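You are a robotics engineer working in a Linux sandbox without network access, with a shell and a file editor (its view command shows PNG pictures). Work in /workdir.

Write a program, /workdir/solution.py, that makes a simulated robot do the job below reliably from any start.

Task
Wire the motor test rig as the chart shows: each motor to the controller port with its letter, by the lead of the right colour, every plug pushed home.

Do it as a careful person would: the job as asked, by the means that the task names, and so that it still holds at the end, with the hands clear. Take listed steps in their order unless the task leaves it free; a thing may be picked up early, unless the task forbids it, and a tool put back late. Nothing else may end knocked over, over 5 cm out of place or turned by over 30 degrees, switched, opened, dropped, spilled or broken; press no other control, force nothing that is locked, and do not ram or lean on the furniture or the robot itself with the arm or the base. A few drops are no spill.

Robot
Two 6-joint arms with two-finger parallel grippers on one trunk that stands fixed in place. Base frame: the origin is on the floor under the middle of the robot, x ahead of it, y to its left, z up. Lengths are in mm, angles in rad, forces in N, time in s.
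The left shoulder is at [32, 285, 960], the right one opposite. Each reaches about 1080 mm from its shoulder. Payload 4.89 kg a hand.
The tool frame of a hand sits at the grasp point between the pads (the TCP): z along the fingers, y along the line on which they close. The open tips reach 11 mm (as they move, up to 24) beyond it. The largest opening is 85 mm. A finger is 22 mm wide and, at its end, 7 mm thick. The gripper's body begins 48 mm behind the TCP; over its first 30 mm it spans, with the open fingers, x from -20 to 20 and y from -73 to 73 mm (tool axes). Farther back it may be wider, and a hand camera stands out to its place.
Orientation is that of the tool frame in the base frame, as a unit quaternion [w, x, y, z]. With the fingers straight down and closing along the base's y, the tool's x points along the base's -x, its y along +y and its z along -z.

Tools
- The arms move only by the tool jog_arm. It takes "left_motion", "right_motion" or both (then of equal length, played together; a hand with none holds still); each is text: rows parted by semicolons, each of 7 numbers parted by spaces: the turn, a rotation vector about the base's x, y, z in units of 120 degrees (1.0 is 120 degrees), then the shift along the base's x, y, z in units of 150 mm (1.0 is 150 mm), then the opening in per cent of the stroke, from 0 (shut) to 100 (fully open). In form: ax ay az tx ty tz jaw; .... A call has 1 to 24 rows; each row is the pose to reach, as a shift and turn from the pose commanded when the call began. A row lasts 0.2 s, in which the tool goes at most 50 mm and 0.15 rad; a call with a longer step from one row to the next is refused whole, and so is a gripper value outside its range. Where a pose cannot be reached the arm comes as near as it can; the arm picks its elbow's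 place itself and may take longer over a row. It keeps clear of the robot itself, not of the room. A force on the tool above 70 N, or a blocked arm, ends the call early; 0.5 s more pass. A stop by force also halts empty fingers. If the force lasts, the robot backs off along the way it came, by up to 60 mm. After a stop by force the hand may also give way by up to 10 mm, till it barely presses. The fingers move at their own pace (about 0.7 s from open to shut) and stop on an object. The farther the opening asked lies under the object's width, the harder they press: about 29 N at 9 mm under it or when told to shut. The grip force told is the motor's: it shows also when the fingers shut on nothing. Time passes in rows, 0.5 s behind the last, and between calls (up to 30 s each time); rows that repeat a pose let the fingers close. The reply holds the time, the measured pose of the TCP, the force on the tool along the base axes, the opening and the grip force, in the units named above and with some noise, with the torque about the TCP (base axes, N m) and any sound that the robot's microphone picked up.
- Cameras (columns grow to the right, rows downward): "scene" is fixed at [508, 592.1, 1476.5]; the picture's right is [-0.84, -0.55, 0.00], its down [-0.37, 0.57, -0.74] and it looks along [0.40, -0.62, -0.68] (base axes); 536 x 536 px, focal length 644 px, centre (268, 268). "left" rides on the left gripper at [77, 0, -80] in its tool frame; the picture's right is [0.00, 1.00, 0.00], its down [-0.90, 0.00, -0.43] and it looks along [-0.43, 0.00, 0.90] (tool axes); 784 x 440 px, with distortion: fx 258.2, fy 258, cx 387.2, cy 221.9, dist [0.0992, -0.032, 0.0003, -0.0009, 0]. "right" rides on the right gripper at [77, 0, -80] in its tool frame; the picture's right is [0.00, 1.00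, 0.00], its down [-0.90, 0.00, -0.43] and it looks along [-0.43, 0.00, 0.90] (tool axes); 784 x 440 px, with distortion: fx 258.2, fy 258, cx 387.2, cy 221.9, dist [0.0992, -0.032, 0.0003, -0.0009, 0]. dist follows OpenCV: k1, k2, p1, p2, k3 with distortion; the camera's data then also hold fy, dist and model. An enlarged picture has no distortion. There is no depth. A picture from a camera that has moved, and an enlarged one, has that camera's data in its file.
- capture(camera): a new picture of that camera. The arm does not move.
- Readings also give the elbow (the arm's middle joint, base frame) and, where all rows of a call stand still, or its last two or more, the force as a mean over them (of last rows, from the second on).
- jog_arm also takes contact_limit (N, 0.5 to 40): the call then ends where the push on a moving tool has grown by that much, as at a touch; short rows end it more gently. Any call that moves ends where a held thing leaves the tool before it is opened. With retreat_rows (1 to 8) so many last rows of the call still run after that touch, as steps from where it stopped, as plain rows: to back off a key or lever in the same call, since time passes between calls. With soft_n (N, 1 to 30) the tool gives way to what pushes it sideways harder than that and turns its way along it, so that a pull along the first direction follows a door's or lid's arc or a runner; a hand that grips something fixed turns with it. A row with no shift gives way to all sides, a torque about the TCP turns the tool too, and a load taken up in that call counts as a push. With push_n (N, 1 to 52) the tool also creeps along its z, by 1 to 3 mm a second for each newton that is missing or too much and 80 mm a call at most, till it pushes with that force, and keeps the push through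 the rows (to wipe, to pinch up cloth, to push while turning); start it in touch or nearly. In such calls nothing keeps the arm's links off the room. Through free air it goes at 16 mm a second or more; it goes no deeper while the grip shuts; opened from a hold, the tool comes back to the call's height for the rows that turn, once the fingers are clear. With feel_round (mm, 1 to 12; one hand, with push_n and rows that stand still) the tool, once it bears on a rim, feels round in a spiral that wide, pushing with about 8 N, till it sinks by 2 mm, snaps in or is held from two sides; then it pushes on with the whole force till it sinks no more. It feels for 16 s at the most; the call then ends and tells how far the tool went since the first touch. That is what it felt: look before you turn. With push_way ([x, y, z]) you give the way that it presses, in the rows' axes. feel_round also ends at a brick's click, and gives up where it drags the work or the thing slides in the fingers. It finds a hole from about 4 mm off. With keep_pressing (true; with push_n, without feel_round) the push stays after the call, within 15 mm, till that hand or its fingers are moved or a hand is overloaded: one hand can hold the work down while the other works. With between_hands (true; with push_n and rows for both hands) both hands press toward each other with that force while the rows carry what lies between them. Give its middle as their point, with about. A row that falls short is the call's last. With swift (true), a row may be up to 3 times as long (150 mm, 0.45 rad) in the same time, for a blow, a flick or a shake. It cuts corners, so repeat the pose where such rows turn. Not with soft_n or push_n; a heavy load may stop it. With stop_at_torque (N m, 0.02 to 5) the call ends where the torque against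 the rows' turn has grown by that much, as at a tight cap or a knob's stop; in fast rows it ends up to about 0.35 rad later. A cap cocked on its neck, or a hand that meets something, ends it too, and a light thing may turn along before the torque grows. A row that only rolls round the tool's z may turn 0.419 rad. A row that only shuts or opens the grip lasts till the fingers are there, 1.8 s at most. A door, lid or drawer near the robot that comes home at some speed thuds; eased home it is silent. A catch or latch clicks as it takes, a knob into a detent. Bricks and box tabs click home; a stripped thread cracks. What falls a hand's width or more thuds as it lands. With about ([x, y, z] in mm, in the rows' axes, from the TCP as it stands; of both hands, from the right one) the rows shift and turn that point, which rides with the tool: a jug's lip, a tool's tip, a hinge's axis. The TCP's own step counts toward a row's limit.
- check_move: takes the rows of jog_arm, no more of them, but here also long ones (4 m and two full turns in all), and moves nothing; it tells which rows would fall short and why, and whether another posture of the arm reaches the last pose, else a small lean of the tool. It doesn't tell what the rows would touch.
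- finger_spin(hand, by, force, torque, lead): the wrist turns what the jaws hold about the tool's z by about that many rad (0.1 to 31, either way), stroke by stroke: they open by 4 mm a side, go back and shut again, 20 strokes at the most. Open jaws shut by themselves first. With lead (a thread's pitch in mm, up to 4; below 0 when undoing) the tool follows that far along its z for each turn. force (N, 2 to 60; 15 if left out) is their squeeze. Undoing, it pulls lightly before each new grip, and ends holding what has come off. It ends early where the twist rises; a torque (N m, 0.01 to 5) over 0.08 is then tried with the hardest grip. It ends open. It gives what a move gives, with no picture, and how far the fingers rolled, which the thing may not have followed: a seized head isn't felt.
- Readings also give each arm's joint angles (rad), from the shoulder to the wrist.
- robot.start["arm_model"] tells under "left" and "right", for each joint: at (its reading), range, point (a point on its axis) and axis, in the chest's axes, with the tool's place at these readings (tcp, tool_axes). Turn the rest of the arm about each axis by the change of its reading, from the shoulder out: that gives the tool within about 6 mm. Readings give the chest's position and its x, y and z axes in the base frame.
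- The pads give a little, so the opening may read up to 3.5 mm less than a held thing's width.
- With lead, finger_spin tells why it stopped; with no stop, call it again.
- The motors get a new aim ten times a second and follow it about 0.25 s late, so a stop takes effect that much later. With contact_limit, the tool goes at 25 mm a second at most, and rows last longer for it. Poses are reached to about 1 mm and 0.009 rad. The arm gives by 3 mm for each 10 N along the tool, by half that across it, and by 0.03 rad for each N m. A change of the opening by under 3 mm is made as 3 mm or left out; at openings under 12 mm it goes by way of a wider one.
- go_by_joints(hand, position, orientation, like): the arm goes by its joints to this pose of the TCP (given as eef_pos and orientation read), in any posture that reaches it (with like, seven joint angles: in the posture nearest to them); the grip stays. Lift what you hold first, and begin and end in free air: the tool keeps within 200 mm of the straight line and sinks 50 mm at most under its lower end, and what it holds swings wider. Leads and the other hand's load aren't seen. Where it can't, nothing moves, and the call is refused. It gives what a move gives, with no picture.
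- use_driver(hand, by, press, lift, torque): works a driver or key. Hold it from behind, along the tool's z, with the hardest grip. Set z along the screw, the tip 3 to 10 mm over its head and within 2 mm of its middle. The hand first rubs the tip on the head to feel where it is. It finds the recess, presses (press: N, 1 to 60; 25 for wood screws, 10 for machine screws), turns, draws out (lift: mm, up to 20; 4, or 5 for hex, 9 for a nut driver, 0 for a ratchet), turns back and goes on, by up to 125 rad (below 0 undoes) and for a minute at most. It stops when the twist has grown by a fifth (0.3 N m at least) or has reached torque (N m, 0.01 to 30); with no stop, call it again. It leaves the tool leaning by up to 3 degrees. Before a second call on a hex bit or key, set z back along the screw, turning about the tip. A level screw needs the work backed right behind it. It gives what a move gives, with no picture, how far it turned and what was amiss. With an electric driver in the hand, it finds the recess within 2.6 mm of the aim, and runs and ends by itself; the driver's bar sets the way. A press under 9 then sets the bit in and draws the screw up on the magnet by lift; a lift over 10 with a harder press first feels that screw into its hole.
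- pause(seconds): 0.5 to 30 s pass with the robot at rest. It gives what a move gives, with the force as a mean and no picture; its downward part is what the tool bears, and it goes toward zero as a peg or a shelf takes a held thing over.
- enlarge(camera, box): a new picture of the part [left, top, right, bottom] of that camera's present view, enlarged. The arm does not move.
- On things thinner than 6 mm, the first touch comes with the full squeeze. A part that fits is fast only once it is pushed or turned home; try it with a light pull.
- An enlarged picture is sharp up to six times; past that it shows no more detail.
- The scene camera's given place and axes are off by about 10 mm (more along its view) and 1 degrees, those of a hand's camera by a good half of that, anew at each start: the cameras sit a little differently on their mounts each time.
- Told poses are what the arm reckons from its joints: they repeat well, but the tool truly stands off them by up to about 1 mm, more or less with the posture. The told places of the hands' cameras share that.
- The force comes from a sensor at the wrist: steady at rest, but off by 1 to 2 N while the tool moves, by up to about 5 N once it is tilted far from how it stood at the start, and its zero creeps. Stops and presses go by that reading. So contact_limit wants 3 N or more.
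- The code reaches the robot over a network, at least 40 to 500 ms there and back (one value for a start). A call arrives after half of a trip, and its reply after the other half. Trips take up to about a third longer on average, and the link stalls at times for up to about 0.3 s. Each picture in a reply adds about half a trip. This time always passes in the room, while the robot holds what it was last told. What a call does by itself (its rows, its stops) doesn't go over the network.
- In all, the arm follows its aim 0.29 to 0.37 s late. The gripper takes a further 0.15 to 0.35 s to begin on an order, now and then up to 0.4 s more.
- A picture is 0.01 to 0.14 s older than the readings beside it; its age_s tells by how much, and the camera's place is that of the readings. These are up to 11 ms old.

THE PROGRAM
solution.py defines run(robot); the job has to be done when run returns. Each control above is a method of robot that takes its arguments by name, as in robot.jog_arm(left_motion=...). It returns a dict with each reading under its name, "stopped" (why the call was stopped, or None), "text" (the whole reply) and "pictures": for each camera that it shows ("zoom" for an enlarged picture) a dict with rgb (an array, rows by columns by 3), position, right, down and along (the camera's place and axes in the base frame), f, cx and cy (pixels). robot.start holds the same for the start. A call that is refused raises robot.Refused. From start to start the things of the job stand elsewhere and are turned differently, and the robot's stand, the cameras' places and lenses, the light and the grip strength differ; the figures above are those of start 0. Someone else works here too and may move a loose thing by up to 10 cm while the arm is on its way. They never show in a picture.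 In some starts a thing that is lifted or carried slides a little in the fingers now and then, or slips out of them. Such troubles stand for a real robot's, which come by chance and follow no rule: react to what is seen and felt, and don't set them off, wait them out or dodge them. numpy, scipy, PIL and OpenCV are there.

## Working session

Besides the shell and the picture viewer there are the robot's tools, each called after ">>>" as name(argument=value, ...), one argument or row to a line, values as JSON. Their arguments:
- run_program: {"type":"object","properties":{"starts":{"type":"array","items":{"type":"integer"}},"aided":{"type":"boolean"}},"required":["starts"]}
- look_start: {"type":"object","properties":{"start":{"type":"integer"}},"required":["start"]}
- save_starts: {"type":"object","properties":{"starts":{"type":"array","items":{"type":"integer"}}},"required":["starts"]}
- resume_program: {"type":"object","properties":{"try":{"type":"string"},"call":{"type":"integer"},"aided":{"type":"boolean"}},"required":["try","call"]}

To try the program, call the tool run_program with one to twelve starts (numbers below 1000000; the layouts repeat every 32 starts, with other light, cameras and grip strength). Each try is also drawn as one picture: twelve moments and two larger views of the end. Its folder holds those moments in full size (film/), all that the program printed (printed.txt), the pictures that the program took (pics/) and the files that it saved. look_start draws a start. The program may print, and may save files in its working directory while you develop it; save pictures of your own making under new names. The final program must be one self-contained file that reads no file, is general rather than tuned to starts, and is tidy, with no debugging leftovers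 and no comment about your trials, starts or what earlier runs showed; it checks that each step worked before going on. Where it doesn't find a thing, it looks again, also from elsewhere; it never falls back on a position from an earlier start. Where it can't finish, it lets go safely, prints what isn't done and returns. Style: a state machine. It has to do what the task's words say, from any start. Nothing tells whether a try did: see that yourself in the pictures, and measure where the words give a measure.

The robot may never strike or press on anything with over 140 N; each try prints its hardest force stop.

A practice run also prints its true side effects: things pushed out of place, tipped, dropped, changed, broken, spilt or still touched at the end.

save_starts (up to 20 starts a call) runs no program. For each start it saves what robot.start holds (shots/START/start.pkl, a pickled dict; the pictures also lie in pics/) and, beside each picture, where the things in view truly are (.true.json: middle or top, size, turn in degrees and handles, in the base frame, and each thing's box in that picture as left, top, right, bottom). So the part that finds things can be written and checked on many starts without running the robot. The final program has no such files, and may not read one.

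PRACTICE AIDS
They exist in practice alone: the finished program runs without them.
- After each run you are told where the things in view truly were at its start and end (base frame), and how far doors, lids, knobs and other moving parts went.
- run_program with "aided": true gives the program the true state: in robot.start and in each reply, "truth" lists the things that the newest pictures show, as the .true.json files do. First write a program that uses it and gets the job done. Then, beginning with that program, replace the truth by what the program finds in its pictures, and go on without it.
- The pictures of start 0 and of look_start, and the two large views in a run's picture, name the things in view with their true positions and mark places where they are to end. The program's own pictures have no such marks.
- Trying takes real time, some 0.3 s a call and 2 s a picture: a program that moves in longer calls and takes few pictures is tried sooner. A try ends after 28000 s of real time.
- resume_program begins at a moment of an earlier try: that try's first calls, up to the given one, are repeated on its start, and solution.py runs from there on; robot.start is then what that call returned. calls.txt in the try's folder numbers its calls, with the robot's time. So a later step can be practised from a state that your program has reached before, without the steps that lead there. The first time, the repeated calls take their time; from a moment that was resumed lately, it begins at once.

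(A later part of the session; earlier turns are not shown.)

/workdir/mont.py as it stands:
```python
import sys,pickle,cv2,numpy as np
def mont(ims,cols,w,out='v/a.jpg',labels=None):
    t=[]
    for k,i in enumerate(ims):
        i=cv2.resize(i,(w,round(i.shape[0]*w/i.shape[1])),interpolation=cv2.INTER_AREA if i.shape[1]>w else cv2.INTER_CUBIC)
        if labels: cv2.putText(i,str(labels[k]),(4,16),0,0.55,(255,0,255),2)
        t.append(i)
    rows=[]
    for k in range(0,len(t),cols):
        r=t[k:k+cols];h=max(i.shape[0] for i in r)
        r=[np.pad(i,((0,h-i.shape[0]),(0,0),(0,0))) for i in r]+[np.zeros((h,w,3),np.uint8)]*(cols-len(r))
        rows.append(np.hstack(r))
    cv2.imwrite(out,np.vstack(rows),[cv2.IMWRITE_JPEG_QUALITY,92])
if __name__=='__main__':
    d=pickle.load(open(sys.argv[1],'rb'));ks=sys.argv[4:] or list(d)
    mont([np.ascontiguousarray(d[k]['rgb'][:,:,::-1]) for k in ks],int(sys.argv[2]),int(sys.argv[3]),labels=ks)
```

>>> run_program(
  starts=[175,136,133,119,120,121,122,123,124,125,126,127],
)

```text
start 175: the program ran to its end; ended at 1050 s after 554 calls; force stops 0; side effects: none; picture: runs/059_start175/film.png
truly, at the start (base frame, mm): red lead middle [884.0, 33.0, 752.0]; red plug middle [971.0, 3.0, 755.0], turned -32.0 degrees; red plug middle [955.0, -27.0, 755.0], turned -35.0 degrees; green lead middle [843.0, -56.0, 752.0]; green plug middle [934.0, -77.0, 755.0], turned -31.0 degrees; green plug middle [920.0, -108.0, 755.0], turned -15.0 degrees; blue lead middle [970.0, -216.0, 752.0]; blue plug middle [1059.0, -189.0, 755.0], turned 10.0 degrees; blue plug middle [1062.0, -223.0, 755.0], turned 17.0 degrees; yellow lead middle [851.0, -233.0, 753.0]; yellow plug middle [931.0, -180.0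, 755.0], turned 18.0 degrees; yellow plug middle [946.0, -228.0, 755.0], turned -165.0 degrees; white lead middle [754.0, -325.0, 752.0]; white plug middle [847.0, -314.0, 755.0], turned -10.0 degrees; white plug middle [845.0, -348.0, 755.0], turned 3.0 degrees; motor test rig middle [805.0, 152.0, 784.0], turned -104.0 degrees
truly, at the end (base frame, mm): red lead middle [758.0, 184.0, 874.0]; red plug middle [813.0, 155.0, 822.0], turned 74.0 degrees; red plug middle [773.0, 239.0, 798.0], turned 76.0 degrees; green lead middle [746.0, 125.0, 883.0]; green plug middle [786.0, 45.0, 822.0], turned 74.0 degrees; green plug middle [763.0, 204.0, 799.0], turned 75.0 degrees; blue lead middle [766.0, 237.0, 880.0]; blue plug middle [841.0, 266.0, 822.0], turned 76.0 degrees; blue plug middle [755.0, 170.0, 798.0], turned 77.0 degrees; yellow lead middle [754.0, 105.0, 894.0]; yellow plug middle [746.0, 135.0, 798.0], turned -103.0 degrees; yellow plug middle [800.0, 100.0, 822.0], turned -104.0 degrees; white lead middle [765.0, 182.0, 865.0]; white plug middle [828.0, 210.0, 822.0], turned 77.0 degrees; white plug middle [738.0, 100.0, 798.0], turned 75.0 degrees; motor test rig middle [790.0, 161.0, 783.0], turned -104.0 degrees
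truly, parts that move: laptop lid turns from 0 (shut) to 115 (open) degrees: -0 at the start, -0 to -0 on the way, -0 at the end
SB 468 blue let_hang>together>go something slipped in the left fingers
filled 10 todo [] real 2435

start 136: the program ran to its end; ended at 1489 s after 839 calls; force stops 1, the hardest at 82 N; side effects: none; picture: runs/059_start136/film.png
truly, at the start (base frame, mm): red lead middle [787.0, 115.0, 752.0]; red plug middle [875.0, 143.0, 755.0], turned 39.0 degrees; red plug middle [879.0, 110.0, 755.0], turned 11.0 degrees; green lead middle [752.0, -4.0, 752.0]; green plug middle [838.0, 32.0, 755.0], turned 5.0 degrees; green plug middle [845.0, -2.0, 755.0], turned 18.0 degrees; blue lead middle [850.0, -64.0, 752.0]; blue plug middle [942.0, -77.0, 755.0], turned -18.0 degrees; blue plug middle [931.0, -109.0, 755.0], turned -15.0 degrees; yellow lead middle [787.0, -125.0, 752.0]; yellow plug middle [876.0, -154.0, 755.0], turned -25.0 degrees; yellow plug middle [860.0, -184.0, 755.0], turned -30.0 degrees; white lead middle [820.0, -222.0, 752.0]; white plug middle [913.0, -219.0, 755.0], turned -15.0 degrees; white plug middle [908.0, -252.0, 755.0], turned -2.0 degrees; motor test rig middle [715.0, 235.0, 784.0], turned -80.0 degrees
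truly, at the end (base frame, mm): red lead middle [712.0, 234.0, 842.0]; red plug middle [752.0, 248.0, 822.0], turned 98.0 degrees; red plug middle [681.0, 309.0, 798.0], turned -82.0 degrees; green lead middle [568.0, 177.0, 696.0]; green plug middle [554.0, 176.0, 551.0], turned -135.0 degrees; green plug middle [682.0, 130.0, 772.0], turned -108.0 degrees; blue lead middle [708.0, 295.0, 893.0]; blue plug middle [733.0, 361.0, 822.0], turned 100.0 degrees; blue plug middle [693.0, 238.0, 798.0], turned 100.0 degrees; yellow lead middle [745.0, 152.0, 849.0]; yellow plug middle [762.0, 192.0, 822.0], turned 101.0 degrees; yellow plug middle [699.0, 203.0, 798.0], turned -82.0 degrees; white lead middle [697.0, 239.0, 884.0]; white plug middle [705.0, 168.0, 798.0], turned -79.0 degrees; white plug middle [743.0, 305.0, 822.0], turned -78.0 degrees; motor test rig middle [728.0, 244.0, 783.0], turned -80.0 degrees
truly, parts that move: laptop lid turns from 0 (shut) to 115 (open) degrees: -0 at the start, -0 to -0 on the way, -0 at the end
SB 42 red shift_rig>carry_rig>feel something slipped in the left fingers
SB 148 green let_hang>together>go something slipped in the left fingers
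SB 173 green let_hang>together>go something slipped in the left fingers
SB 178 green recover>withdraw>travel a move ended early: stopped in row 10 (right hand): the forc
SB 243 green find_lead could not find the green lead
SB 304 green find_lead could not find the green lead
SB 365 green find_lead could not find the green lead
SB 426 green find_lead could not find the green lead
SB 457 yellow let_hang>together>go something slipped in the left fingers
filled 8 todo [] real 2905

start 133: the program ran to its end; ended at 1195 s after 572 calls; force stops 0; side effects: none; picture: runs/059_start133/film.png
truly, at the start (base frame, mm): red lead middle [909.0, 151.0, 752.0]; red plug middle [1001.0, 140.0, 755.0], turned 120.0 degrees; red plug middle [991.0, 108.0, 755.0], turned -16.0 degrees; green lead middle [937.0, 18.0, 752.0]; green plug middle [1030.0, 27.0, 755.0], turned -11.0 degrees; green plug middle [1027.0, -7.0, 755.0], turned 2.0 degrees; blue lead middle [944.0, -99.0, 752.0]; blue plug middle [1035.0, -82.0, 755.0], turned 0.0 degrees; blue plug middle [1035.0, -116.0, 755.0], turned 4.0 degrees; yellow lead middle [820.0, -209.0, 752.0]; yellow plug middle [899.0, -159.0, 755.0], turned 21.0 degrees; yellow plug middle [911.0, -191.0, 755.0], turned 24.0 degrees; white lead middle [905.0, -248.0, 752.0]; white plug middle [992.0, -217.0, 755.0], turned -4.0 degrees; white plug middle [998.0, -250.0, 755.0], turned 15.0 degrees
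truly, at the end (base frame, mm): red lead middle [818.0, 261.0, 886.0]; red plug middle [869.0, 237.0, 822.0], turned 80.0 degrees; red plug middle [820.0, 316.0, 798.0], turned 81.0 degrees; green lead middle [808.0, 198.0, 884.0]; green plug middle [853.0, 124.0, 822.0], turned 80.0 degrees; green plug middle [815.0, 280.0, 798.0], turned 81.0 degrees; blue lead middle [824.0, 307.0, 888.0]; blue plug middle [886.0, 349.0, 822.0], turned 82.0 degrees; blue plug middle [810.0, 245.0, 798.0], turned 82.0 degrees; yellow lead middle [809.0, 189.0, 895.0]; yellow plug middle [804.0, 210.0, 798.0], turned -98.0 degrees; yellow plug middle [861.0, 180.0, 822.0], turned -98.0 degrees; white lead middle [813.0, 243.0, 885.0]; white plug middle [799.0, 174.0, 798.0], turned -97.0 degrees; white plug middle [877.0, 293.0, 822.0], turned -97.0 degrees; motor test rig middle [845.0, 240.0, 783.0], turned -98.0 degrees
truly, parts that move: laptop lid turns from 0 (shut) to 115 (open) degrees: -0 at the start, -0 to -0 on the way, -0 at the end
SB 111 green let_hang>together>go something slipped in the left fingers
SB 316 red pinch_second>take_hanging>grasp_plug the fingers did not close squarely on the red plug
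filled 10 todo [] real 2422

start 119: the program ran to its end; ended at 1107 s after 499 calls; force stops 0; side effects: none; picture: runs/059_start119/film.png
truly, at the start (base frame, mm): red lead middle [860.0, 159.0, 753.0]; green lead middle [873.0, 119.0, 753.0]; green plug middle [965.0, 89.0, 755.0], turned -115.0 degrees; green plug middle [932.0, 47.0, 755.0], turned -100.0 degrees; blue lead middle [883.0, -30.0, 752.0]; blue plug middle [971.0, -20.0, 755.0], turned 9.0 degrees; blue plug middle [975.0, -54.0, 755.0], turned 4.0 degrees; yellow lead middle [737.0, -53.0, 752.0]; yellow plug middle [830.0, -49.0, 755.0], turned 26.0 degrees; yellow plug middle [825.0, -82.0, 755.0], turned -29.0 degrees; white lead middle [841.0, -112.0, 752.0]; white plug middle [936.0, -114.0, 755.0], turned -18.0 degrees; white plug middle [926.0, -146.0, 755.0], turned -18.0 degrees; motor test rig middle [839.0, 376.0, 783.0], turned -86.0 degrees; wiring chart middle [1080.0, 270.0, 919.0], turned -90.0 degrees
truly, at the end (base frame, mm): red lead middle [822.0, 368.0, 843.0]; red plug middle [864.0, 378.0, 822.0], turned 94.0 degrees; red plug middle [798.0, 445.0, 799.0], turned -87.0 degrees; green lead middle [827.0, 323.0, 857.0]; green plug middle [872.0, 265.0, 822.0], turned 92.0 degrees; green plug middle [801.0, 409.0, 798.0], turned 95.0 degrees; blue lead middle [832.0, 429.0, 892.0]; blue plug middle [855.0, 492.0, 822.0], turned 95.0 degrees; blue plug middle [804.0, 374.0, 798.0], turned 95.0 degrees; yellow lead middle [854.0, 284.0, 846.0]; yellow plug middle [868.0, 321.0, 822.0], turned 97.0 degrees; yellow plug middle [807.0, 338.0, 798.0], turned -87.0 degrees; white lead middle [827.0, 362.0, 891.0]; white plug middle [809.0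, 302.0, 798.0], turned -85.0 degrees; white plug middle [859.0, 435.0, 822.0], turned -84.0 degrees; motor test rig middle [839.0, 376.0, 783.0], turned -86.0 degrees
SB 70 green pinch_second>take_hanging>grasp_plug the fingers did not close squarely on the green plug
filled 10 todo [] real 2491

start 120: the program ran to its end; ended at 921 s after 496 calls; force stops 0; side effects: none; picture: runs/059_start120/film.png
truly, at the start (base frame, mm): red lead middle [602.0, 107.0, 752.0]; red plug middle [695.0, 109.0, 755.0], turned 16.0 degrees; red plug middle [690.0, 75.0, 755.0], turned -23.0 degrees; green lead middle [681.0, -35.0, 757.0]; green plug middle [758.0, 16.0, 755.0], turned 96.0 degrees; green plug middle [769.0, -16.0, 755.0], turned -165.0 degrees; blue lead middle [638.0, 1.0, 752.0]; blue plug middle [724.0, -34.0, 755.0], turned 104.0 degrees; blue plug middle [706.0, -62.0, 755.0], turned -27.0 degrees; yellow lead middle [828.0, -144.0, 752.0]; yellow plug middle [909.0, -100.0, 755.0], turned 25.0 degrees; yellow plug middle [923.0, -131.0, 755.0], turned 24.0 degrees; white lead middle [751.0, -200.0, 752.0]; white plug middle [841.0, -174.0, 755.0], turned 2.0 degrees; white plug middle [844.0, -207.0, 755.0], turned 14.0 degrees; motor test rig middle [721.0, 301.0, 783.0], turned -96.0 degrees
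truly, at the end (base frame, mm): red lead middle [704.0, 296.0, 859.0]; red plug middle [745.0, 298.0, 822.0], turned 84.0 degrees; red plug middle [693.0, 376.0, 798.0], turned -98.0 degrees; green lead middle [694.0, 225.0, 814.0]; green plug middle [732.0, 185.0, 822.0], turned 84.0 degrees; green plug middle [689.0, 341.0, 798.0], turned 85.0 degrees; blue lead middle [728.0, 348.0, 891.0]; blue plug middle [757.0, 412.0, 822.0], turned 84.0 degrees; blue plug middle [685.0, 305.0, 799.0], turned -96.0 degrees; yellow lead middle [685.0, 266.0, 893.0]; yellow plug middle [682.0, 269.0, 798.0], turned -97.0 degrees; yellow plug middle [739.0, 242.0, 822.0], turned -98.0 degrees; white lead middle [690.0, 296.0, 886.0]; white plug middle [677.0, 234.0, 798.0], turned -96.0 degrees; white plug middle [751.0, 355.0, 822.0], turned -95.0 degrees; motor test rig middle [721.0, 301.0, 783.0], turned -96.0 degrees
filled 10 todo [] real 2220

start 121: the program ran to its end; ended at 984 s after 493 calls; force stops 0; side effects: none; picture: runs/059_start121/film.png
truly, at the start (base frame, mm): red lead middle [854.0, 98.0, 752.0]; red plug middle [947.0, 99.0, 755.0], turned -8.0 degrees; red plug middle [941.0, 66.0, 755.0], turned 5.0 degrees; green lead middle [729.0, -33.0, 752.0]; green plug middle [796.0, 32.0, 755.0], turned 24.0 degrees; green plug middle [815.0, 3.0, 755.0], turned 41.0 degrees; blue lead middle [797.0, -78.0, 752.0]; blue plug middle [876.0, -34.0, 755.0], turned 30.0 degrees; blue plug middle [890.0, -65.0, 755.0], turned 19.0 degrees; yellow lead middle [726.0, -129.0, 754.0]; yellow plug middle [816.0, -103.0, 755.0], turned -46.0 degrees; yellow plug middle [816.0, -120.0, 755.0], turned -164.0 degrees; white lead middle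 [782.0, -170.0, 752.0]; white plug middle [875.0, -164.0, 755.0], turned -136.0 degrees; white plug middle [873.0, -197.0, 755.0], turned -5.0 degrees; motor test rig middle [823.0, 315.0, 783.0], turned -88.0 degrees
truly, at the end (base frame, mm): red lead middle [806.0, 308.0, 869.0]; red plug middle [848.0, 316.0, 822.0], turned 92.0 degrees; red plug middle [786.0, 385.0, 798.0], turned -89.0 degrees; green lead middle [798.0, 281.0, 877.0]; green plug middle [851.0, 202.0, 822.0], turned 91.0 degrees; green plug middle [787.0, 349.0, 798.0], turned 92.0 degrees; blue lead middle [800.0, 375.0, 891.0]; blue plug middle [844.0, 429.0, 822.0], turned 92.0 degrees; blue plug middle [788.0, 313.0, 798.0], turned 92.0 degrees; yellow lead middle [793.0, 249.0, 880.0]; yellow plug middle [789.0, 278.0, 798.0], turned -88.0 degrees; yellow plug middle [850.0, 258.0, 822.0], turned -88.0 degrees; white lead middle [787.0, 317.0, 882.0]; white plug middle [846.0, 372.0, 822.0], turned 93.0 degrees; white plug middle [790.0, 242.0, 798.0], turned 92.0 degrees; motor test rig middle [824.0, 315.0, 783.0], turned -88.0 degrees
filled 10 todo [] real 2420

start 122: the program ran to its end; ended at 1035 s after 466 calls; force stops 0; side effects: none; picture: runs/059_start122/film.png
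truly, at the start (base frame, mm): red lead middle [779.0, 64.0, 752.0]; red plug middle [862.0, 106.0, 755.0], turned 18.0 degrees; red plug middle [872.0, 74.0, 755.0], turned 31.0 degrees; green lead middle [850.0, -3.0, 752.0]; green plug middle [928.0, 48.0, 755.0], turned 16.0 degrees; green plug middle [941.0, 17.0, 755.0], turned 29.0 degrees; blue lead middle [913.0, -127.0, 756.0]; blue plug middle [985.0, -70.0, 755.0], turned -151.0 degrees; blue plug middle [1001.0, -101.0, 755.0], turned -152.0 degrees; yellow lead middle [827.0, -96.0, 752.0]; yellow plug middle [920.0, -97.0, 755.0], turned -150.0 degrees; yellow plug middle [913.0, -130.0, 755.0], turned -8.0 degrees; white lead middle [913.0, -204.0, 753.0]; white plug middle [1000.0, -169.0, 755.0], turned -67.0 degrees; white plug middle [1007.0, -202.0, 755.0], turned -100.0 degrees; motor test rig middle [811.0, 296.0, 783.0], turned -86.0 degrees
truly, at the end (base frame, mm): red lead middle [780.0, 309.0, 884.0]; red plug middle [835.0, 298.0, 822.0], turned 92.0 degrees; red plug middle [770.0, 365.0, 798.0], turned 94.0 degrees; green lead middle [782.0, 245.0, 879.0]; green plug middle [844.0, 185.0, 822.0], turned 92.0 degrees; green plug middle [773.0, 329.0, 798.0], turned 93.0 degrees; blue lead middle [793.0, 348.0, 891.0]; blue plug middle [827.0, 412.0, 822.0], turned 95.0 degrees; blue plug middle [775.0, 294.0, 799.0], turned -85.0 degrees; yellow lead middle [789.0, 228.0, 891.0]; yellow plug middle [778.0, 258.0, 798.0], turned -85.0 degrees; yellow plug middle [840.0, 241.0, 822.0], turned -86.0 degrees; white lead middle [776.0, 294.0, 881.0]; white plug middle [781.0, 222.0, 798.0], turned -86.0 degrees; white plug middle [831.0, 355.0, 822.0], turned -84.0 degrees; motor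 test rig middle [811.0, 296.0, 783.0], turned -86.0 degrees
filled 10 todo [] real 2311

start 123: the program ran to its end; ended at 1184 s after 535 calls; force stops 0; side effects: none; picture: runs/059_start123/film.png
truly, at the start (base frame, mm): red lead middle [707.0, 151.0, 752.0]; red plug middle [799.0, 159.0, 755.0], turned 14.0 degrees; red plug middle [796.0, 126.0, 755.0], turned -36.0 degrees; green lead middle [858.0, 108.0, 753.0]; green plug middle [953.0, 121.0, 755.0], turned -14.0 degrees; green plug middle [940.0, 89.0, 755.0], turned -30.0 degrees; blue lead middle [871.0, 48.0, 752.0]; blue plug middle [962.0, 33.0, 755.0], turned -24.0 degrees; blue plug middle [951.0, 1.0, 755.0], turned -14.0 degrees; yellow lead middle [801.0, -22.0, 752.0]; yellow plug middle [889.0, -55.0, 755.0], turned -27.0 degrees; yellow plug middle [871.0, -84.0, 755.0], turned -33.0 degrees; white lead middle [809.0, -142.0, 752.0]; white plug middle [900.0, -122.0, 755.0], turned -5.0 degrees; white plug middle [901.0, -156.0, 755.0], turned 8.0 degrees; motor test rig middle [817.0, 346.0, 783.0], turned -74.0 degrees
truly, at the end (base frame, mm): red lead middle [788.0, 344.0, 876.0]; red plug middle [841.0, 353.0, 822.0], turned 105.0 degrees; red plug middle [763.0, 405.0, 799.0], turned 107.0 degrees; green lead middle [807.0, 279.0, 833.0]; green plug middle [773.0, 370.0, 798.0], turned 105.0 degrees; green plug middle [872.0, 243.0, 822.0], turned -76.0 degrees; blue lead middle [797.0, 386.0, 889.0]; blue plug middle [809.0, 462.0, 822.0], turned 107.0 degrees; blue plug middle [783.0, 336.0, 798.0], turned -72.0 degrees; yellow lead middle [817.0, 270.0, 887.0]; yellow plug middle [857.0, 298.0, 822.0], turned 106.0 degrees; yellow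 plug middle [793.0, 301.0, 798.0], turned 107.0 degrees; white lead middle [832.0, 349.0, 871.0]; white plug middle [825.0, 407.0, 822.0], turned -74.0 degrees; white plug middle [802.0, 267.0, 798.0], turned -72.0 degrees; motor test rig middle [817.0, 346.0, 783.0], turned -74.0 degrees
SB 322 white let_hang>together>go something slipped in the left fingers
SB 347 white let_hang>together>go something slipped in the left fingers
filled 10 todo [] real 2667

start 124: the program ran to its end; ended at 968 s after 516 calls; force stops 0; side effects: none; picture: runs/059_start124/film.png
truly, at the start (base frame, mm): red lead middle [806.0, 43.0, 752.0]; red plug middle [891.0, 6.0, 755.0], turned -43.0 degrees; red plug middle [872.0, -23.0, 755.0], turned 149.0 degrees; green lead middle [722.0, -80.0, 752.0]; green plug middle [813.0, -58.0, 755.0], turned -3.0 degrees; green plug middle [815.0, -91.0, 755.0], turned 10.0 degrees; blue lead middle [844.0, -177.0, 753.0]; blue plug middle [929.0, -139.0, 755.0], turned -5.0 degrees; blue plug middle [932.0, -156.0, 755.0], turned -154.0 degrees; yellow lead middle [865.0, -206.0, 754.0]; yellow plug middle [962.0, -215.0, 755.0], turned -89.0 degrees; yellow plug middle [934.0, -272.0, 755.0], turned -148.0 degrees; white lead middle [727.0, -291.0, 752.0]; white plug middle [816.0, -261.0, 755.0], turned 2.0 degrees; white plug middle [821.0, -295.0, 755.0], turned 15.0 degrees; motor test rig middle [768.0, 200.0, 784.0], turned -93.0 degrees
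truly, at the end (base frame, mm): red lead middle [736.0, 222.0, 884.0]; red plug middle [789.0, 203.0, 822.0], turned 85.0 degrees; red plug middle [733.0, 278.0, 798.0], turned 88.0 degrees; green lead middle [734.0, 164.0, 885.0]; green plug middle [784.0, 90.0, 822.0], turned 85.0 degrees; green plug middle [731.0, 242.0, 798.0], turned 86.0 degrees; blue lead middle [741.0, 269.0, 889.0]; blue plug middle [796.0, 317.0, 822.0], turned 87.0 degrees; blue plug middle [729.0, 207.0, 798.0], turned 87.0 degrees; yellow lead middle [738.0, 146.0, 894.0]; yellow plug middle [787.0, 146.0, 822.0], turned 86.0 degrees; yellow plug middle [728.0, 170.0, 798.0], turned 86.0 degrees; white lead middle [732.0, 204.0, 885.0]; white plug middle [725.0, 135.0, 798.0], turned -92.0 degrees; white plug middle [793.0, 260.0, 822.0], turned -92.0 degrees; motor test rig middle [765.0, 205.0, 783.0], turned -93.0 degrees
filled 10 todo [] real 2142

start 125: the program ran to its end; ended at 1017 s after 470 calls; force stops 0; side effects: none; picture: runs/059_start125/film.png
truly, at the start (base frame, mm): red lead middle [870.0, -22.0, 752.0]; red plug middle [963.0, -21.0, 755.0], turned -8.0 degrees; red plug middle [958.0, -54.0, 755.0], turned 5.0 degrees; green lead middle [845.0, -87.0, 752.0]; green plug middle [939.0, -95.0, 755.0], turned -22.0 degrees; green plug middle [930.0, -128.0, 755.0], turned -9.0 degrees; blue lead middle [804.0, -160.0, 752.0]; blue plug middle [890.0, -196.0, 755.0], turned -33.0 degrees; blue plug middle [872.0, -224.0, 755.0], turned -30.0 degrees; yellow lead middle [854.0, -260.0, 752.0]; yellow plug middle [947.0, -254.0, 755.0], turned -3.0 degrees; yellow plug middle [943.0, -288.0, 755.0], turned -9.0 degrees; white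 lead middle [766.0, -328.0, 752.0]; white plug middle [860.0, -324.0, 755.0], turned -14.0 degrees; white plug middle [855.0, -357.0, 755.0], turned -1.0 degrees; motor test rig middle [851.0, 177.0, 783.0], turned -89.0 degrees
truly, at the end (base frame, mm): red lead middle [819.0, 193.0, 884.0]; red plug middle [874.0, 178.0, 822.0], turned 90.0 degrees; red plug middle [813.0, 248.0, 798.0], turned 92.0 degrees; green lead middle [822.0, 135.0, 885.0]; green plug middle [876.0, 64.0, 822.0], turned 89.0 degrees; green plug middle [813.0, 212.0, 798.0], turned 90.0 degrees; blue lead middle [818.0, 237.0, 887.0]; blue plug middle [814.0, 177.0, 798.0], turned -88.0 degrees; blue plug middle [872.0, 291.0, 822.0], turned -89.0 degrees; yellow lead middle [832.0, 92.0, 882.0]; yellow plug middle [815.0, 140.0, 798.0], turned -88.0 degrees; yellow plug middle [876.0, 121.0, 822.0], turned -89.0 degrees; white lead middle [818.0, 174.0, 886.0]; white plug middle [815.0, 105.0, 798.0], turned -89.0 degrees; white plug middle [873.0, 235.0, 822.0], turned -88.0 degrees; motor test rig middle [850.0, 177.0, 783.0], turned -89.0 degrees
filled 10 todo [] real 2341

start 126: the program ran to its end; ended at 917 s after 477 calls; force stops 0; side effects: none; picture: runs/059_start126/film.png
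truly, at the start (base frame, mm): red lead middle [824.0, 6.0, 752.0]; red plug middle [914.0, -19.0, 755.0], turned -29.0 degrees; red plug middle [899.0, -49.0, 755.0], turned -51.0 degrees; green lead middle [902.0, -69.0, 752.0]; green plug middle [981.0, -17.0, 755.0], turned 20.0 degrees; green plug middle [981.0, -51.0, 755.0], turned -22.0 degrees; blue lead middle [935.0, -168.0, 752.0]; blue plug middle [1018.0, -141.0, 755.0], turned 25.0 degrees; blue plug middle [1030.0, -173.0, 755.0], turned 16.0 degrees; yellow lead middle [861.0, -205.0, 752.0]; yellow plug middle [954.0, -201.0, 755.0], turned -2.0 degrees; yellow plug middle [949.0, -235.0, 755.0], turned -6.0 degrees; white lead middle [996.0, -314.0, 753.0]; white plug middle [1073.0, -261.0, 755.0], turned 13.0 degrees; white plug middle [1087.0, -292.0, 755.0], turned -156.0 degrees; motor test rig middle [856.0, 192.0, 783.0], turned -96.0 degrees
truly, at the end (base frame, mm): red lead middle [828.0, 214.0, 886.0]; red plug middle [880.0, 190.0, 822.0], turned 84.0 degrees; red plug middle [827.0, 267.0, 798.0], turned 85.0 degrees; green lead middle [821.0, 165.0, 856.0]; green plug middle [869.0, 76.0, 822.0], turned 82.0 degrees; green plug middle [824.0, 231.0, 798.0], turned 84.0 degrees; blue lead middle [846.0, 238.0, 885.0]; blue plug middle [891.0, 303.0, 822.0], turned 85.0 degrees; blue plug middle [820.0, 195.0, 798.0], turned -95.0 degrees; yellow lead middle [846.0, 97.0, 851.0]; yellow plug middle [874.0, 133.0, 822.0], turned 86.0 degrees; yellow plug middle [816.0, 159.0, 798.0], turned -97.0 degrees; white lead middle [827.0, 189.0, 887.0]; white plug middle [813.0, 124.0, 798.0], turned -95.0 degrees; white plug middle [885.0, 246.0, 822.0], turned -95.0 degrees; motor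 test rig middle [856.0, 192.0, 783.0], turned -96.0 degrees
truly, parts that move: laptop lid turns from 0 (shut) to 115 (open) degrees: -0 at the start, -0 to -0 on the way, -0 at the end
filled 10 todo [] real 2232

start 127: the program ran to its end; ended at 865 s after 466 calls; force stops 0; side effects: none; picture: runs/059_start127/film.png
truly, at the start (base frame, mm): red lead middle [787.0, -84.0, 752.0]; red plug middle [875.0, -53.0, 755.0], turned 6.0 degrees; red plug middle [880.0, -87.0, 755.0], turned -5.0 degrees; green lead middle [853.0, -117.0, 752.0]; green plug middle [942.0, -85.0, 755.0], turned 16.0 degrees; green plug middle [944.0, -119.0, 755.0], turned 2.0 degrees; blue lead middle [829.0, -215.0, 752.0]; blue plug middle [915.0, -179.0, 755.0], turned 13.0 degrees; blue plug middle [922.0, -212.0, 755.0], turned 16.0 degrees; yellow lead middle [942.0, -316.0, 752.0]; yellow plug middle [1015.0, -254.0, 755.0], turned 33.0 degrees; yellow plug middle [1029.0, -287.0, 755.0], turned 52.0 degrees; white lead middle [880.0, -377.0, 755.0]; white plug middle [951.0, -316.0, 755.0], turned -152.0 degrees; white plug middle [969.0, -348.0, 755.0], turned -151.0 degrees; motor test rig middle [811.0, 171.0, 783.0], turned -80.0 degrees
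truly, at the end (base frame, mm): red lead middle [793.0, 168.0, 861.0]; red plug middle [835.0, 176.0, 822.0], turned 100.0 degrees; red plug middle [762.0, 235.0, 798.0], turned -82.0 degrees; green lead middle [799.0, 111.0, 847.0]; green plug middle [855.0, 63.0, 822.0], turned 99.0 degrees; green plug middle [769.0, 200.0, 798.0], turned 100.0 degrees; blue lead middle [769.0, 230.0, 888.0]; blue plug middle [814.0, 288.0, 823.0], turned 100.0 degrees; blue plug middle [775.0, 165.0, 798.0], turned 101.0 degrees; yellow lead middle [796.0, 159.0, 873.0]; yellow plug middle [782.0, 129.0, 798.0], turned -80.0 degrees; yellow plug middle [845.0, 119.0, 822.0], turned -82.0 degrees; white lead middle [784.0, 168.0, 889.0]; white plug middle [825.0, 232.0, 822.0], turned 101.0 degrees; white plug middle [788.0, 94.0, 798.0], turned 101.0 degrees; motor test rig middle [811.0, 171.0, 783.0], turned -80.0 degrees
filled 10 todo [] real 2197
```

```bash
cd /workdir; f=runs/059_start136; sed -n 1,75p $f/log.txt | cut -c1-190; ls $f | grep peek | head -20
```

```text
-- find_rig None call 0 pic 1 t 0.0
-- measure_rig None call 2 pic 2 t 1.9
-- study_chart None call 18 pic 9 t 30.3
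-- clear_rig None call 20 pic 10 t 33.7
pinned [(np.float64(75.0), 'red'), (np.float64(117.7), 'red')]
-- shift_rig red call 32 pic 15 t 53.8
carry (True, 116)
SETBACK red ['shift_rig', 'carry_rig', 'feel', 'play', 'check_hold'] Setback('something slipped in the left fingers')
-- recover red call 44 pic 16 t 74.7
-- find_rig red call 49 pic 16 t 84.5
-- measure_rig red call 51 pic 17 t 86.8
-- clear_rig red call 67 pic 24 t 115.7
pinned [(np.float64(163.6), 'red'), (np.float64(132.7), 'red')]
-- shift_rig red call 79 pic 29 t 137.2
carry (True, 140)
carry (True, 174)
carry (True, 215)
carry (True, 276)
carry (False, 279)
-- find_rig red call 98 pic 34 t 168.8
-- measure_rig red call 100 pic 35 t 172.6
-- clear_rig red call 116 pic 42 t 201.2
pinned []
-- choose_lead red call 121 pic 44 t 211.2
-- find_lead green call 121 pic 44 t 211.2
lead 258 False []
-- pick_cord green call 123 pic 45 t 214.3
touch 2.3565381178738107 lean 0.0 [  49.89 -327.63    2.  ]
-- lift_lead green call 130 pic 46 t 225.1
-- unhook green call 131 pic 46 t 229.4
-- take_first green call 135 pic 48 t 236.0
plug fit 1.4284724612573247 (array([0.73, 0.83]), array([ 0.08,  0.09,  0.09, -0.09]))
plug p=[  2.47  -2.03 -39.67] tilt=12.8 nose=[-0.13 -0.18 -0.98] wide_az=-104.3
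close fit [0.71 0.79 0.83] [-0.34  0.48  0.28] [ 0.44  0.01 -0.86]
gap 14.8
-- let_hang green call 147 pic 51 t 254.7
SETBACK green ['let_hang', 'together', 'go', 'play', 'check_hold'] Setback('something slipped in the left fingers')
-- recover green call 149 pic 51 t 258.9
-- lift_lead green call 153 pic 51 t 268.3
-- unhook green call 154 pic 51 t 269.8
-- take_first green call 158 pic 53 t 276.4
plug fit 0.0 None
plug fit 1.4294659170777897 (array([0.66, 0.82]), array([ 0.  , -0.03,  0.07,  0.03]))
plug p=[-16.35   0.81 -54.5 ] tilt=39.6 nose=[-0.57 -0.29 -0.77] wide_az=-128.5
close fit [0.68 0.8  0.79] [-0.52  0.55  0.67] [ 0.11 -0.58 -0.68]
gap 15.2
-- let_hang green call 172 pic 57 t 298.6
SETBACK green ['let_hang', 'together', 'go', 'play', 'check_hold'] Setback('something slipped in the left fingers')
-- recover green call 174 pic 57 t 302.8
SETBACK green ['recover', 'withdraw', 'travel', 'move', 'go'] Setback('a move ended early: stopped in row 10 (right hand): the force on the tool passed its limit at 82 N (the readings are fr
-- recover green call 179 pic 57 t 310.0
-- find_rig green call 188 pic 57 t 327.5
-- measure_rig green call 190 pic 58 t 329.9
-- clear_rig green call 206 pic 65 t 358.6
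pinned []
-- choose_lead green call 211 pic 67 t 368.5
-- find_lead green call 211 pic 67 t 368.5
SETBACK green ['find_lead'] Setback('could not find the green lead')
-- recover green call 244 pic 83 t 419.8
-- find_rig green call 249 pic 83 t 427.7
-- measure_rig green call 251 pic 84 t 430.1
-- clear_rig green call 267 pic 91 t 458.8
pinned []
-- choose_lead green call 272 pic 93 t 468.7
-- find_lead green call 272 pic 93 t 468.7
SETBACK green ['find_lead'] Setback('could not find the green lead')
-- recover green call 305 pic 109 t 519.8
-- find_rig green call 310 pic 109 t 527.7
-- measure_rig green call 312 pic 110 t 530.0
-- clear_rig green call 328 pic 117 t 558.6
pinned []
-- choose_lead green call 333 pic 119 t 568.4
-- find_lead green call 333 pic 119 t 568.4
SETBACK green ['find_lead'] Setback('could not find the green lead')
-- recover green call 366 pic 135 t 619.9
peek_044_fail.jpg
peek_149_fail.jpg
peek_174_fail.jpg
peek_179_fail.jpg
peek_244_fail.jpg
peek_305_fail.jpg
peek_366_fail.jpg
peek_427_fail.jpg
peek_458_fail.jpg
peek_546_plug_port.jpg
peek_642_plug_port.jpg
peek_652_return_rig.jpg
peek_653_return_rig.jpg
peek_738_plug_port.jpg
peek_832_plug_port.jpg
```

```bash
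cd /workdir && f=runs/059_start136; awk -F'[# ]' '$2>=140 && $2<=186' $f/moves.txt | cut -c1-330; cat src/dev.py | sed -n 1,127p | cut -c1-200
```

```text
#140 244.6 rt333 go<move<travel<look_from left 10 [ 555.4  -12.7 1117.9] [ 555.6  -13.  1116.9] F [ 0.6 -0.2  0.2] gap 60.4   
#141 246.3 rt336 go<move<travel<look_from left 5 [ 597.8  -20.1 1062.7] [ 598.3  -20.7 1061.7] F [0.4 0.  0.6] gap 60.4   
#143 248.8 rt344 go<move<travel<grasp_plug left 7 [679.7 -20.9 944.3] [679.5 -21.7 943.3] F [0.5 0.4 0.8] gap 35.1   
#145 251.5 rt350 go<move<settle<grasp_plug left 8 [706.8 -36.1 905.8] [707.  -36.5 905. ] F [0.3 0.3 0.5] gap 35.1   
#146 252.8 rt353 go<move<settle<grasp_plug left 3 [706.6 -35.6 906.6] [707.  -36.5 905.1] F [0.4 0.2 0.3] gap 35.1   
#147 254.7 rt357 jaws<grasp_plug<take_hanging<take_first left 3 [706.6 -35.6 906.6] [706.9 -36.4 906.1] F [0.5 0.5 0.3] gap 14.8   
#148 258.9 rt370 go<together<let_hang<steps left 17 [ 717.8   27.3 1196.4] [ 718.2   26.5 1195.4] F [ 0.9  0.9 -1.6] gap 2.9  something slipped in the left fingers 
#148 258.9 rt370 go<together<let_hang<steps right 17 [ 672.8  -92.7 1066.4] [ 672.7  -93.  1067. ] F [0.  0.4 1.1] gap 3.2  something slipped in the left fingers 
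#151 261.8 rt378 jaws<release<withdraw<recover left 3 [ 718.2   26.5 1195.5] [ 717.8   27.2 1195.5] F [ 1.   0.9 -0.9] gap 17.3   
#152 263.5 rt383 go<move<release<withdraw left 5 [ 706.8   86.8 1229.1] [ 706.4   87.4 1229.2] F [ 0.5  0.9 -0.2] gap 17.3   
#153 268.3 rt396 go<move<travel<withdraw left 20 [ 482.8  400.  1038.2] [ 482.2  400.6 1037.7] F [ 0.2 -0.4  0.5] gap 16.7   
#154 269.8 rt400 go<move<travel<lift_lead right 4 [ 697.8  -80.  1098.2] [ 697.7  -79.9 1097.4] F [-0.8 -0.1 -0.5] gap 3.2   
#155 273.1 rt409 go<move<travel<look_from left 13 [ 549.1  -11.1 1057.3] [ 548.8  -11.  1057.4] F [0.4 0.  0.3] gap 60.0   
#157 276.4 rt418 go<move<travel<look_from left 12 [ 655.9  116.2 1057.3] [ 656.1  116.5 1057.2] F [ 0.6  0.4 -0.3] gap 60.0   
#159 278.6 rt424 go<move<take_hanging<take_first right 5 [ 697.8  -80.  1105.2] [ 697.9  -80.  1104.7] F [-0.4  0.6 -0.7] gap 3.2   
#160 280.3 rt428 go<move<take_hanging<take_first right 5 [ 697.8  -80.  1112.2] [ 697.9  -80.1 1111.7] F [-0.1  0.3 -0.8] gap 3.2   
#161 282.1 rt432 go<move<travel<look_from left 5 [ 675.4   52.1 1073.7] [ 675.    52.4 1074.1] F [ 0.6  0.8 -0.4] gap 60.0   
#163 285.0 rt439 go<move<travel<look_from left 10 [ 555.4  -12.7 1117.9] [ 555.1  -12.2 1117.8] F [0.7 0.3 0.5] gap 60.0   
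#164 286.7 rt443 go<move<travel<look_from left 5 [ 597.8  -20.1 1062.7] [ 597.7  -19.6 1062.5] F [ 0.4 -0.1  0.7] gap 60.0   
#166 289.3 rt450 go<move<travel<look_from left 8 [ 637.9   31.2 1072. ] [ 637.8   31.9 1071.7] F [0.3 0.  0.2] gap 60.0   
#168 292.8 rt460 go<move<travel<grasp_plug left 9 [702.1   7.9 921.7] [701.6   8.1 921.9] F [ 0.6  1.1 -0.1] gap 34.8   
#170 295.4 rt467 go<move<settle<grasp_plug left 8 [702.3 -26.6 886.7] [702.1 -25.4 886.8] F [ 0.7  1.2 -0.2] gap 34.8   
#171 296.7 rt470 go<move<settle<grasp_plug left 3 [702.4 -27.9 886.7] [701.9 -26.9 886.6] F [1.  1.2 0. ] gap 34.8   
#172 298.6 rt475 jaws<grasp_plug<take_hanging<take_first left 3 [702.4 -27.9 886.7] [701.9 -26.9 886.7] F [ 0.8  1.  -0.2] gap 15.2   
#173 302.8 rt487 go<together<let_hang<steps left 17 [ 718.3   27.3 1196. ] [ 717.9   27.5 1196. ] F [ 0.6  0.6 -1. ] gap 2.9  something slipped in the left fingers 
#173 302.8 rt487 go<together<let_hang<steps right 17 [ 673.3  -92.7 1066. ] [ 673.1  -92.6 1065.6] F [-0.4  0.1  0.5] gap 3.2  something slipped in the left fingers 
#176 305.7 rt496 jaws<release<withdraw<recover left 3 [ 717.9   27.5 1195.6] [ 717.9   27.4 1195.5] F [ 0.6  0.6 -0.8] gap 16.7   
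#177 307.4 rt502 go<move<release<withdraw left 5 [ 706.8   88.  1229. ] [ 706.6   87.4 1228.1] F [ 0.5 -1.3 -3.2] gap 17.3   
#178 310.0 rt509 go<move<travel<withdraw left 20 [ 482.8  400.  1038.2] [ 615.6  198.8 1139.7] F [1.2 0.2 0.1] gap 16.7  stopped in row 10 (right hand): the force on the tool passed its limit at 82 N (the readings are from after the stop); the commanded pose is now the measured one ['heard: thud, thud', 'stops so far: 1, the har
#181 314.3 rt521 go<move<travel<withdraw left 12 [ 482.8  400.  1038.2] [ 482.3  400.2 1038.2] F [ 0.3 -0.7  0.2] gap 16.7   ['stops so far: 1, the hardest at 82 N']
#182 316.0 rt524 jaws<release<withdraw<recover right 3 [ 664.9  -68.4 1077.6] [ 664.9  -68.4 1077.7] F [-0.1  0.  -0.2] gap 14.1   ['stops so far: 1, the hardest at 82 N']
#183 317.8 rt526 go<move<release<withdraw right 5 [ 633.5  -80.7 1138.9] [ 632.6  -81.  1139.2] F [-0.1 -0.2 -0.6] gap 14.1   ['stops so far: 1, the hardest at 82 N']
#184 321.9 rt529 go<move<travel<withdraw right 17 [ 482.8 -300.  1038.2] [ 482.5 -300.  1038.5] F [0.  0.2 0. ] gap 14.1   ['stops so far: 1, the hardest at 82 N']
#185 322.8 rt530 go<move<travel<withdraw left 1 [ 482.8  400.  1038.2] [ 482.4  399.8 1038.4] F [ 0.3 -0.6  0.3] gap 16.7   ['stops so far: 1, the hardest at 82 N']
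#186 324.5 rt531 jaws<release<withdraw<put_away right 3 [ 482.8 -300.  1038.2] [ 482.6 -299.9 1038.5] F [0.2 0.3 0. ] gap 27.9   ['stops so far: 1, the hardest at 82 N']


def desc(p): return f"p={p.p} tilt={math.acos(np.clip(-p.R[2,2],-1,1))/DEG:.1f} nose={p.R[:,2]} wide_az={azimuth(p.R[:,0])/DEG:.1f}"
# ---- hooks
import pickle, time, os
_T0 = time.time()
_N = [0]
TAG = ['']
np.set_printoptions(precision=2, suppress=True, linewidth=200)
say = print
def print(*a, file=None):
    with open('log.txt', 'a') as f: say(*a, file=file or f)
_look = Hands.look
def _save(name, obj):
    pickle.dump(obj, open(name, 'wb'))
def _dlook(self, hand, target, width, **o):
    v = _look(self, hand, target, width, **o)
    _N[0] += 1
    v.n = _N[0]
    import sys
    tag = sys._getframe(1).f_code.co_name
    rec = dict(n=v.n, tag=tag, note=TAG[0], hand=hand, jpg=cv2.imencode('.png', np.clip(v.rgb * self.white[hand] / WHITE + .5, 0, 255).astype(np.uint8)[:, :, ::-1])[1], white=self.white[hand], f=v.f, 
               tools={h: (self.measured(h).p, self.measured(h).R, self.gap(h)) for h in HANDS}, target=np.array(target), clock=self.reply['clock'])
    _save('v%03d.pkl' % v.n, rec)
    return v
Hands.look = _dlook
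_play = Hands.play
def _dplay(self, paths, **o):
    import sys
    try: r = _play(self, paths, **o)
    except Setback as e: r = e
    with open('moves.txt', 'a') as f:
        fr = sys._getframe(1); names = []
        while fr and len(names) < 4: names.append(fr.f_code.co_name); fr = fr.f_back
        for h in paths:
            print('#%d' % CALLS[0], '%.1f' % self.reply['clock'], 'rt%.0f' % (time.time() - _T0), '<'.join(names), h, len(paths[h]), paths[h][-1].p.round(1), self.measured(h).p, 'F', self.force(h), 'g
              [l for l in self.reply['text'].split('\n') if not l.startswith(('left', 'right', 'chest', 'clock'))] or '', file=f)
    if isinstance(r, Setback): raise r
    return r
Hands.play = _dplay

CALLS = [0]
RESUME = None
KEEP_BENCH = [False]
class _Counted:
    def __init__(self, robot): self._r = robot; self.start = robot.start; self.Refused = robot.Refused
    def __getattr__(self, name):
        f = getattr(self._r, name)
        def g(**k):
            r = f(**k)
            CALLS[0] += 1
            return r
        return g
class _P(pickle.Pickler):
    def persistent_id(self, o):
        if isinstance(o, _Counted): return 'robot'
        if isinstance(o, type) and globals().get(o.__name__) is o: return 'C' + o.__name__
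class _U(pickle.Unpickler):
    def persistent_load(self, k): return _ROBOT[0] if k == 'robot' else globals()[k[1:]]
_ROBOT = [None]
def _checkpoint(job, name):
    import copy, io, zlib
    j = copy.copy(job); h = j.hands = copy.copy(job.hands); j.lead = None; j.bench = job.bench if name not in ('choose_lead', 'find_rig') and KEEP_BENCH[0] else None
    h.reply = {k: v for k, v in h.reply.items() if k not in ('pictures', 'truth')}
    h.lens = {k: dict(v, rgb=np.zeros(v['rgb'].shape[:2] + (0,))) for k, v in h.lens.items()}
    j.room = copy.copy(j.room); j.room.hands = h
    b = io.BytesIO(); _P(b, 1).dump((j, name, CALLS[0], _N[0]))
    open('state_%03d_%s.bin' % (CALLS[0], name), 'wb').write(zlib.compress(b.getvalue()))
def begin(robot):
    import io, zlib
    robot = _ROBOT[0] = _Counted(robot)
    if RESUME is None:
        job = Job(robot); return job, job.find_rig
    job, name, CALLS[0], _N[0] = min((_U(io.BytesIO(zlib.decompress(r))).load() for r in RESUME), key=lambda s: sum(norm(np.subtract(robot.start[h + '_eef_pos'], s[0].hands.reply[h + '_eef_pos'])) for
    print('resumed', name, np.array(robot.start.get('left_eef_pos', [0, 0, 0])) - job.hands.reply['left_eef_pos'], np.array(robot.start.get('right_eef_pos', [0, 0, 0])) - job.hands.reply['right_eef_po
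    return job, getattr(job, name)
def truth_of(job, cam='left'):
    t = job.hands.robot.capture(camera=cam).get('truth') or []
    return [(x['centre'], x.get('yaw'), x.get('tilt')) for x in (t['things'] if isinstance(t, dict) else t) if x['name'] == job.colour + ' plug']
PEEK = []
def peek(job, name, width=620):
    robot = job.hands.robot
    s = job.__dict__.get('scene')
    if s is None:
        s = robot.capture(camera='scene')['pictures']['scene']; s = job.scene = {k: v for k, v in s.items() if k != 'rgb'}
    d = job.rig.to_world([10, -90, 170]) - s['position']
    v = np.array([d @ s['right'], d @ s['down'], d @ s['along']])
    c = v[:2] / v[2] * s['f'] + [s['cx'], s['cy']]; h = min(width / 2 * s['f'] / v[2], 267)
    c = np.clip(c, h, 536 - h)
    p = robot.enlarge(camera='scene', box=[int(x) for x in (*(c - h), *(c + h))])['pictures']['zoom']
    cv2.imwrite('peek_%03d_%s.jpg' % (CALLS[0], name), p['rgb'][:, :, ::-1])
def steps(job, state, until=None):
    while state is not None and state.__name__ != until:
        TAG[0] = job.colour
        _checkpoint(job, state.__name__)
        print('--', state.__name__, job.colour, 'call', CALLS[0], 'pic', _N[0] + 1, 't', job.hands.reply['clock'])
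        name = state.__name__
        state = state()
        if name in PEEK: peek(job, name)
    if state is not None: _checkpoint(job, state.__name__)
    return state
def resync(job, robot):
    h = job.hands; h.reply = robot.start
    for k in HANDS: h.aim[k] = h.measured(k)
def said(job): return [l[:90] for l in job.hands.reply["text"].split("\n") if not l.startswith(("left", "right", "chest", "clock"))]

TRU = [False]
def tru(job, tag, plug=None):
    if not TRU[0]: return
    t = job.hands.robot.capture(camera='scene').get('truth') or []
    t = [x for x in (t['things'] if isinstance(t, dict) else t) if x['name'] == job.colour + ' plug']
    if plug is not None and t:
        x = min(t, key=lambda x: norm(x['centre'] - plug.p))
        say(' ', tag, 'off', plug.to_local(x['centre']) - [0, 0, -5.5], x['centre'], x.get('yaw'), x.get('tilt'))
    elif t:
        x = min(t, key=lambda x: x['centre'][2]); say(' ', tag, x['centre'], x.get('yaw'), x.get('tilt'))
def things(job, *names):
    t = job.hands.robot.capture(camera='scene').get('truth') or []
    return [x for x in (t['things'] if isinstance(t, dict) else t) if x['name'] in names]
def rig_state(job, tag, hand='left'):
    r = job.rig; F = job.hands.force(hand) @ r.R
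    t = things(job, 'motor test rig', 'red plug')
    say(tag, 'hand', r.to_local(job.hands.measured(hand).p).round(), 'F', F.round(1), *[(r.to_local(x['centre']).round(), x.get('yaw')) if 'rig' in x['name'] else r.to_local(x['centre']).round() for x
def inhand(job, socket):
    plug = job.hands.measured('left') @ job.held['left']
    v = job.hands.look('left', plug.to_world(PLUG_MIDDLE + 5 * Z), 60)
    _save('held%03d.pkl' % v.n, dict(held=(job.held['left'].p, job.held['left'].R), socket=socket, colour=job.colour, rig=(job.rig.p, job.rig.R)))
```

```bash
cd /workdir && cat pk.py; python3 - <<'E'
import cv2,numpy as np
fs=['runs/059_start136/peek_149_fail.jpg','runs/059_start136/peek_174_fail.jpg','runs/059_start136/peek_179_fail.jpg','runs/059_start123/peek_323_fail.jpg','runs/059_start175/peek_469_fail.jpg','runs/058_start130/peek_144_fail.jpg']
ims=[cv2.resize(cv2.imread(f),(520,520)) for f in fs]
cv2.imwrite('v/a.jpg',np.vstack([np.hstack(ims[:3]),np.hstack(ims[3:])]))
E
grep -h -B0 "slipped" runs/05[4-9]*/moves.txt | cut -c1-150 | awk '{print $4,$5,$(NF-7),$(NF-6),$(NF-1)}' | sort | uniq -c
```

```text
import sys,glob,cv2,os
from mont import mont
fs=sorted(glob.glob(f'/workdir/runs/{sys.argv[1]}/peek_*.jpg'))
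if len(sys.argv)>4: fs=fs[int(sys.argv[4]):int(sys.argv[5])]
mont([cv2.imread(f) for f in fs],int(sys.argv[2]),int(sys.argv[3]),labels=[os.path.basename(f)[5:-4] for f in fs])
      1 go<together<let_hang<steps left -0.5 0.2] in
      1 go<together<let_hang<steps right -0.4 0.4] inawk: cmd. line:1: (FILENAME=- FNR=3) fatal: attempt to access field -6
```

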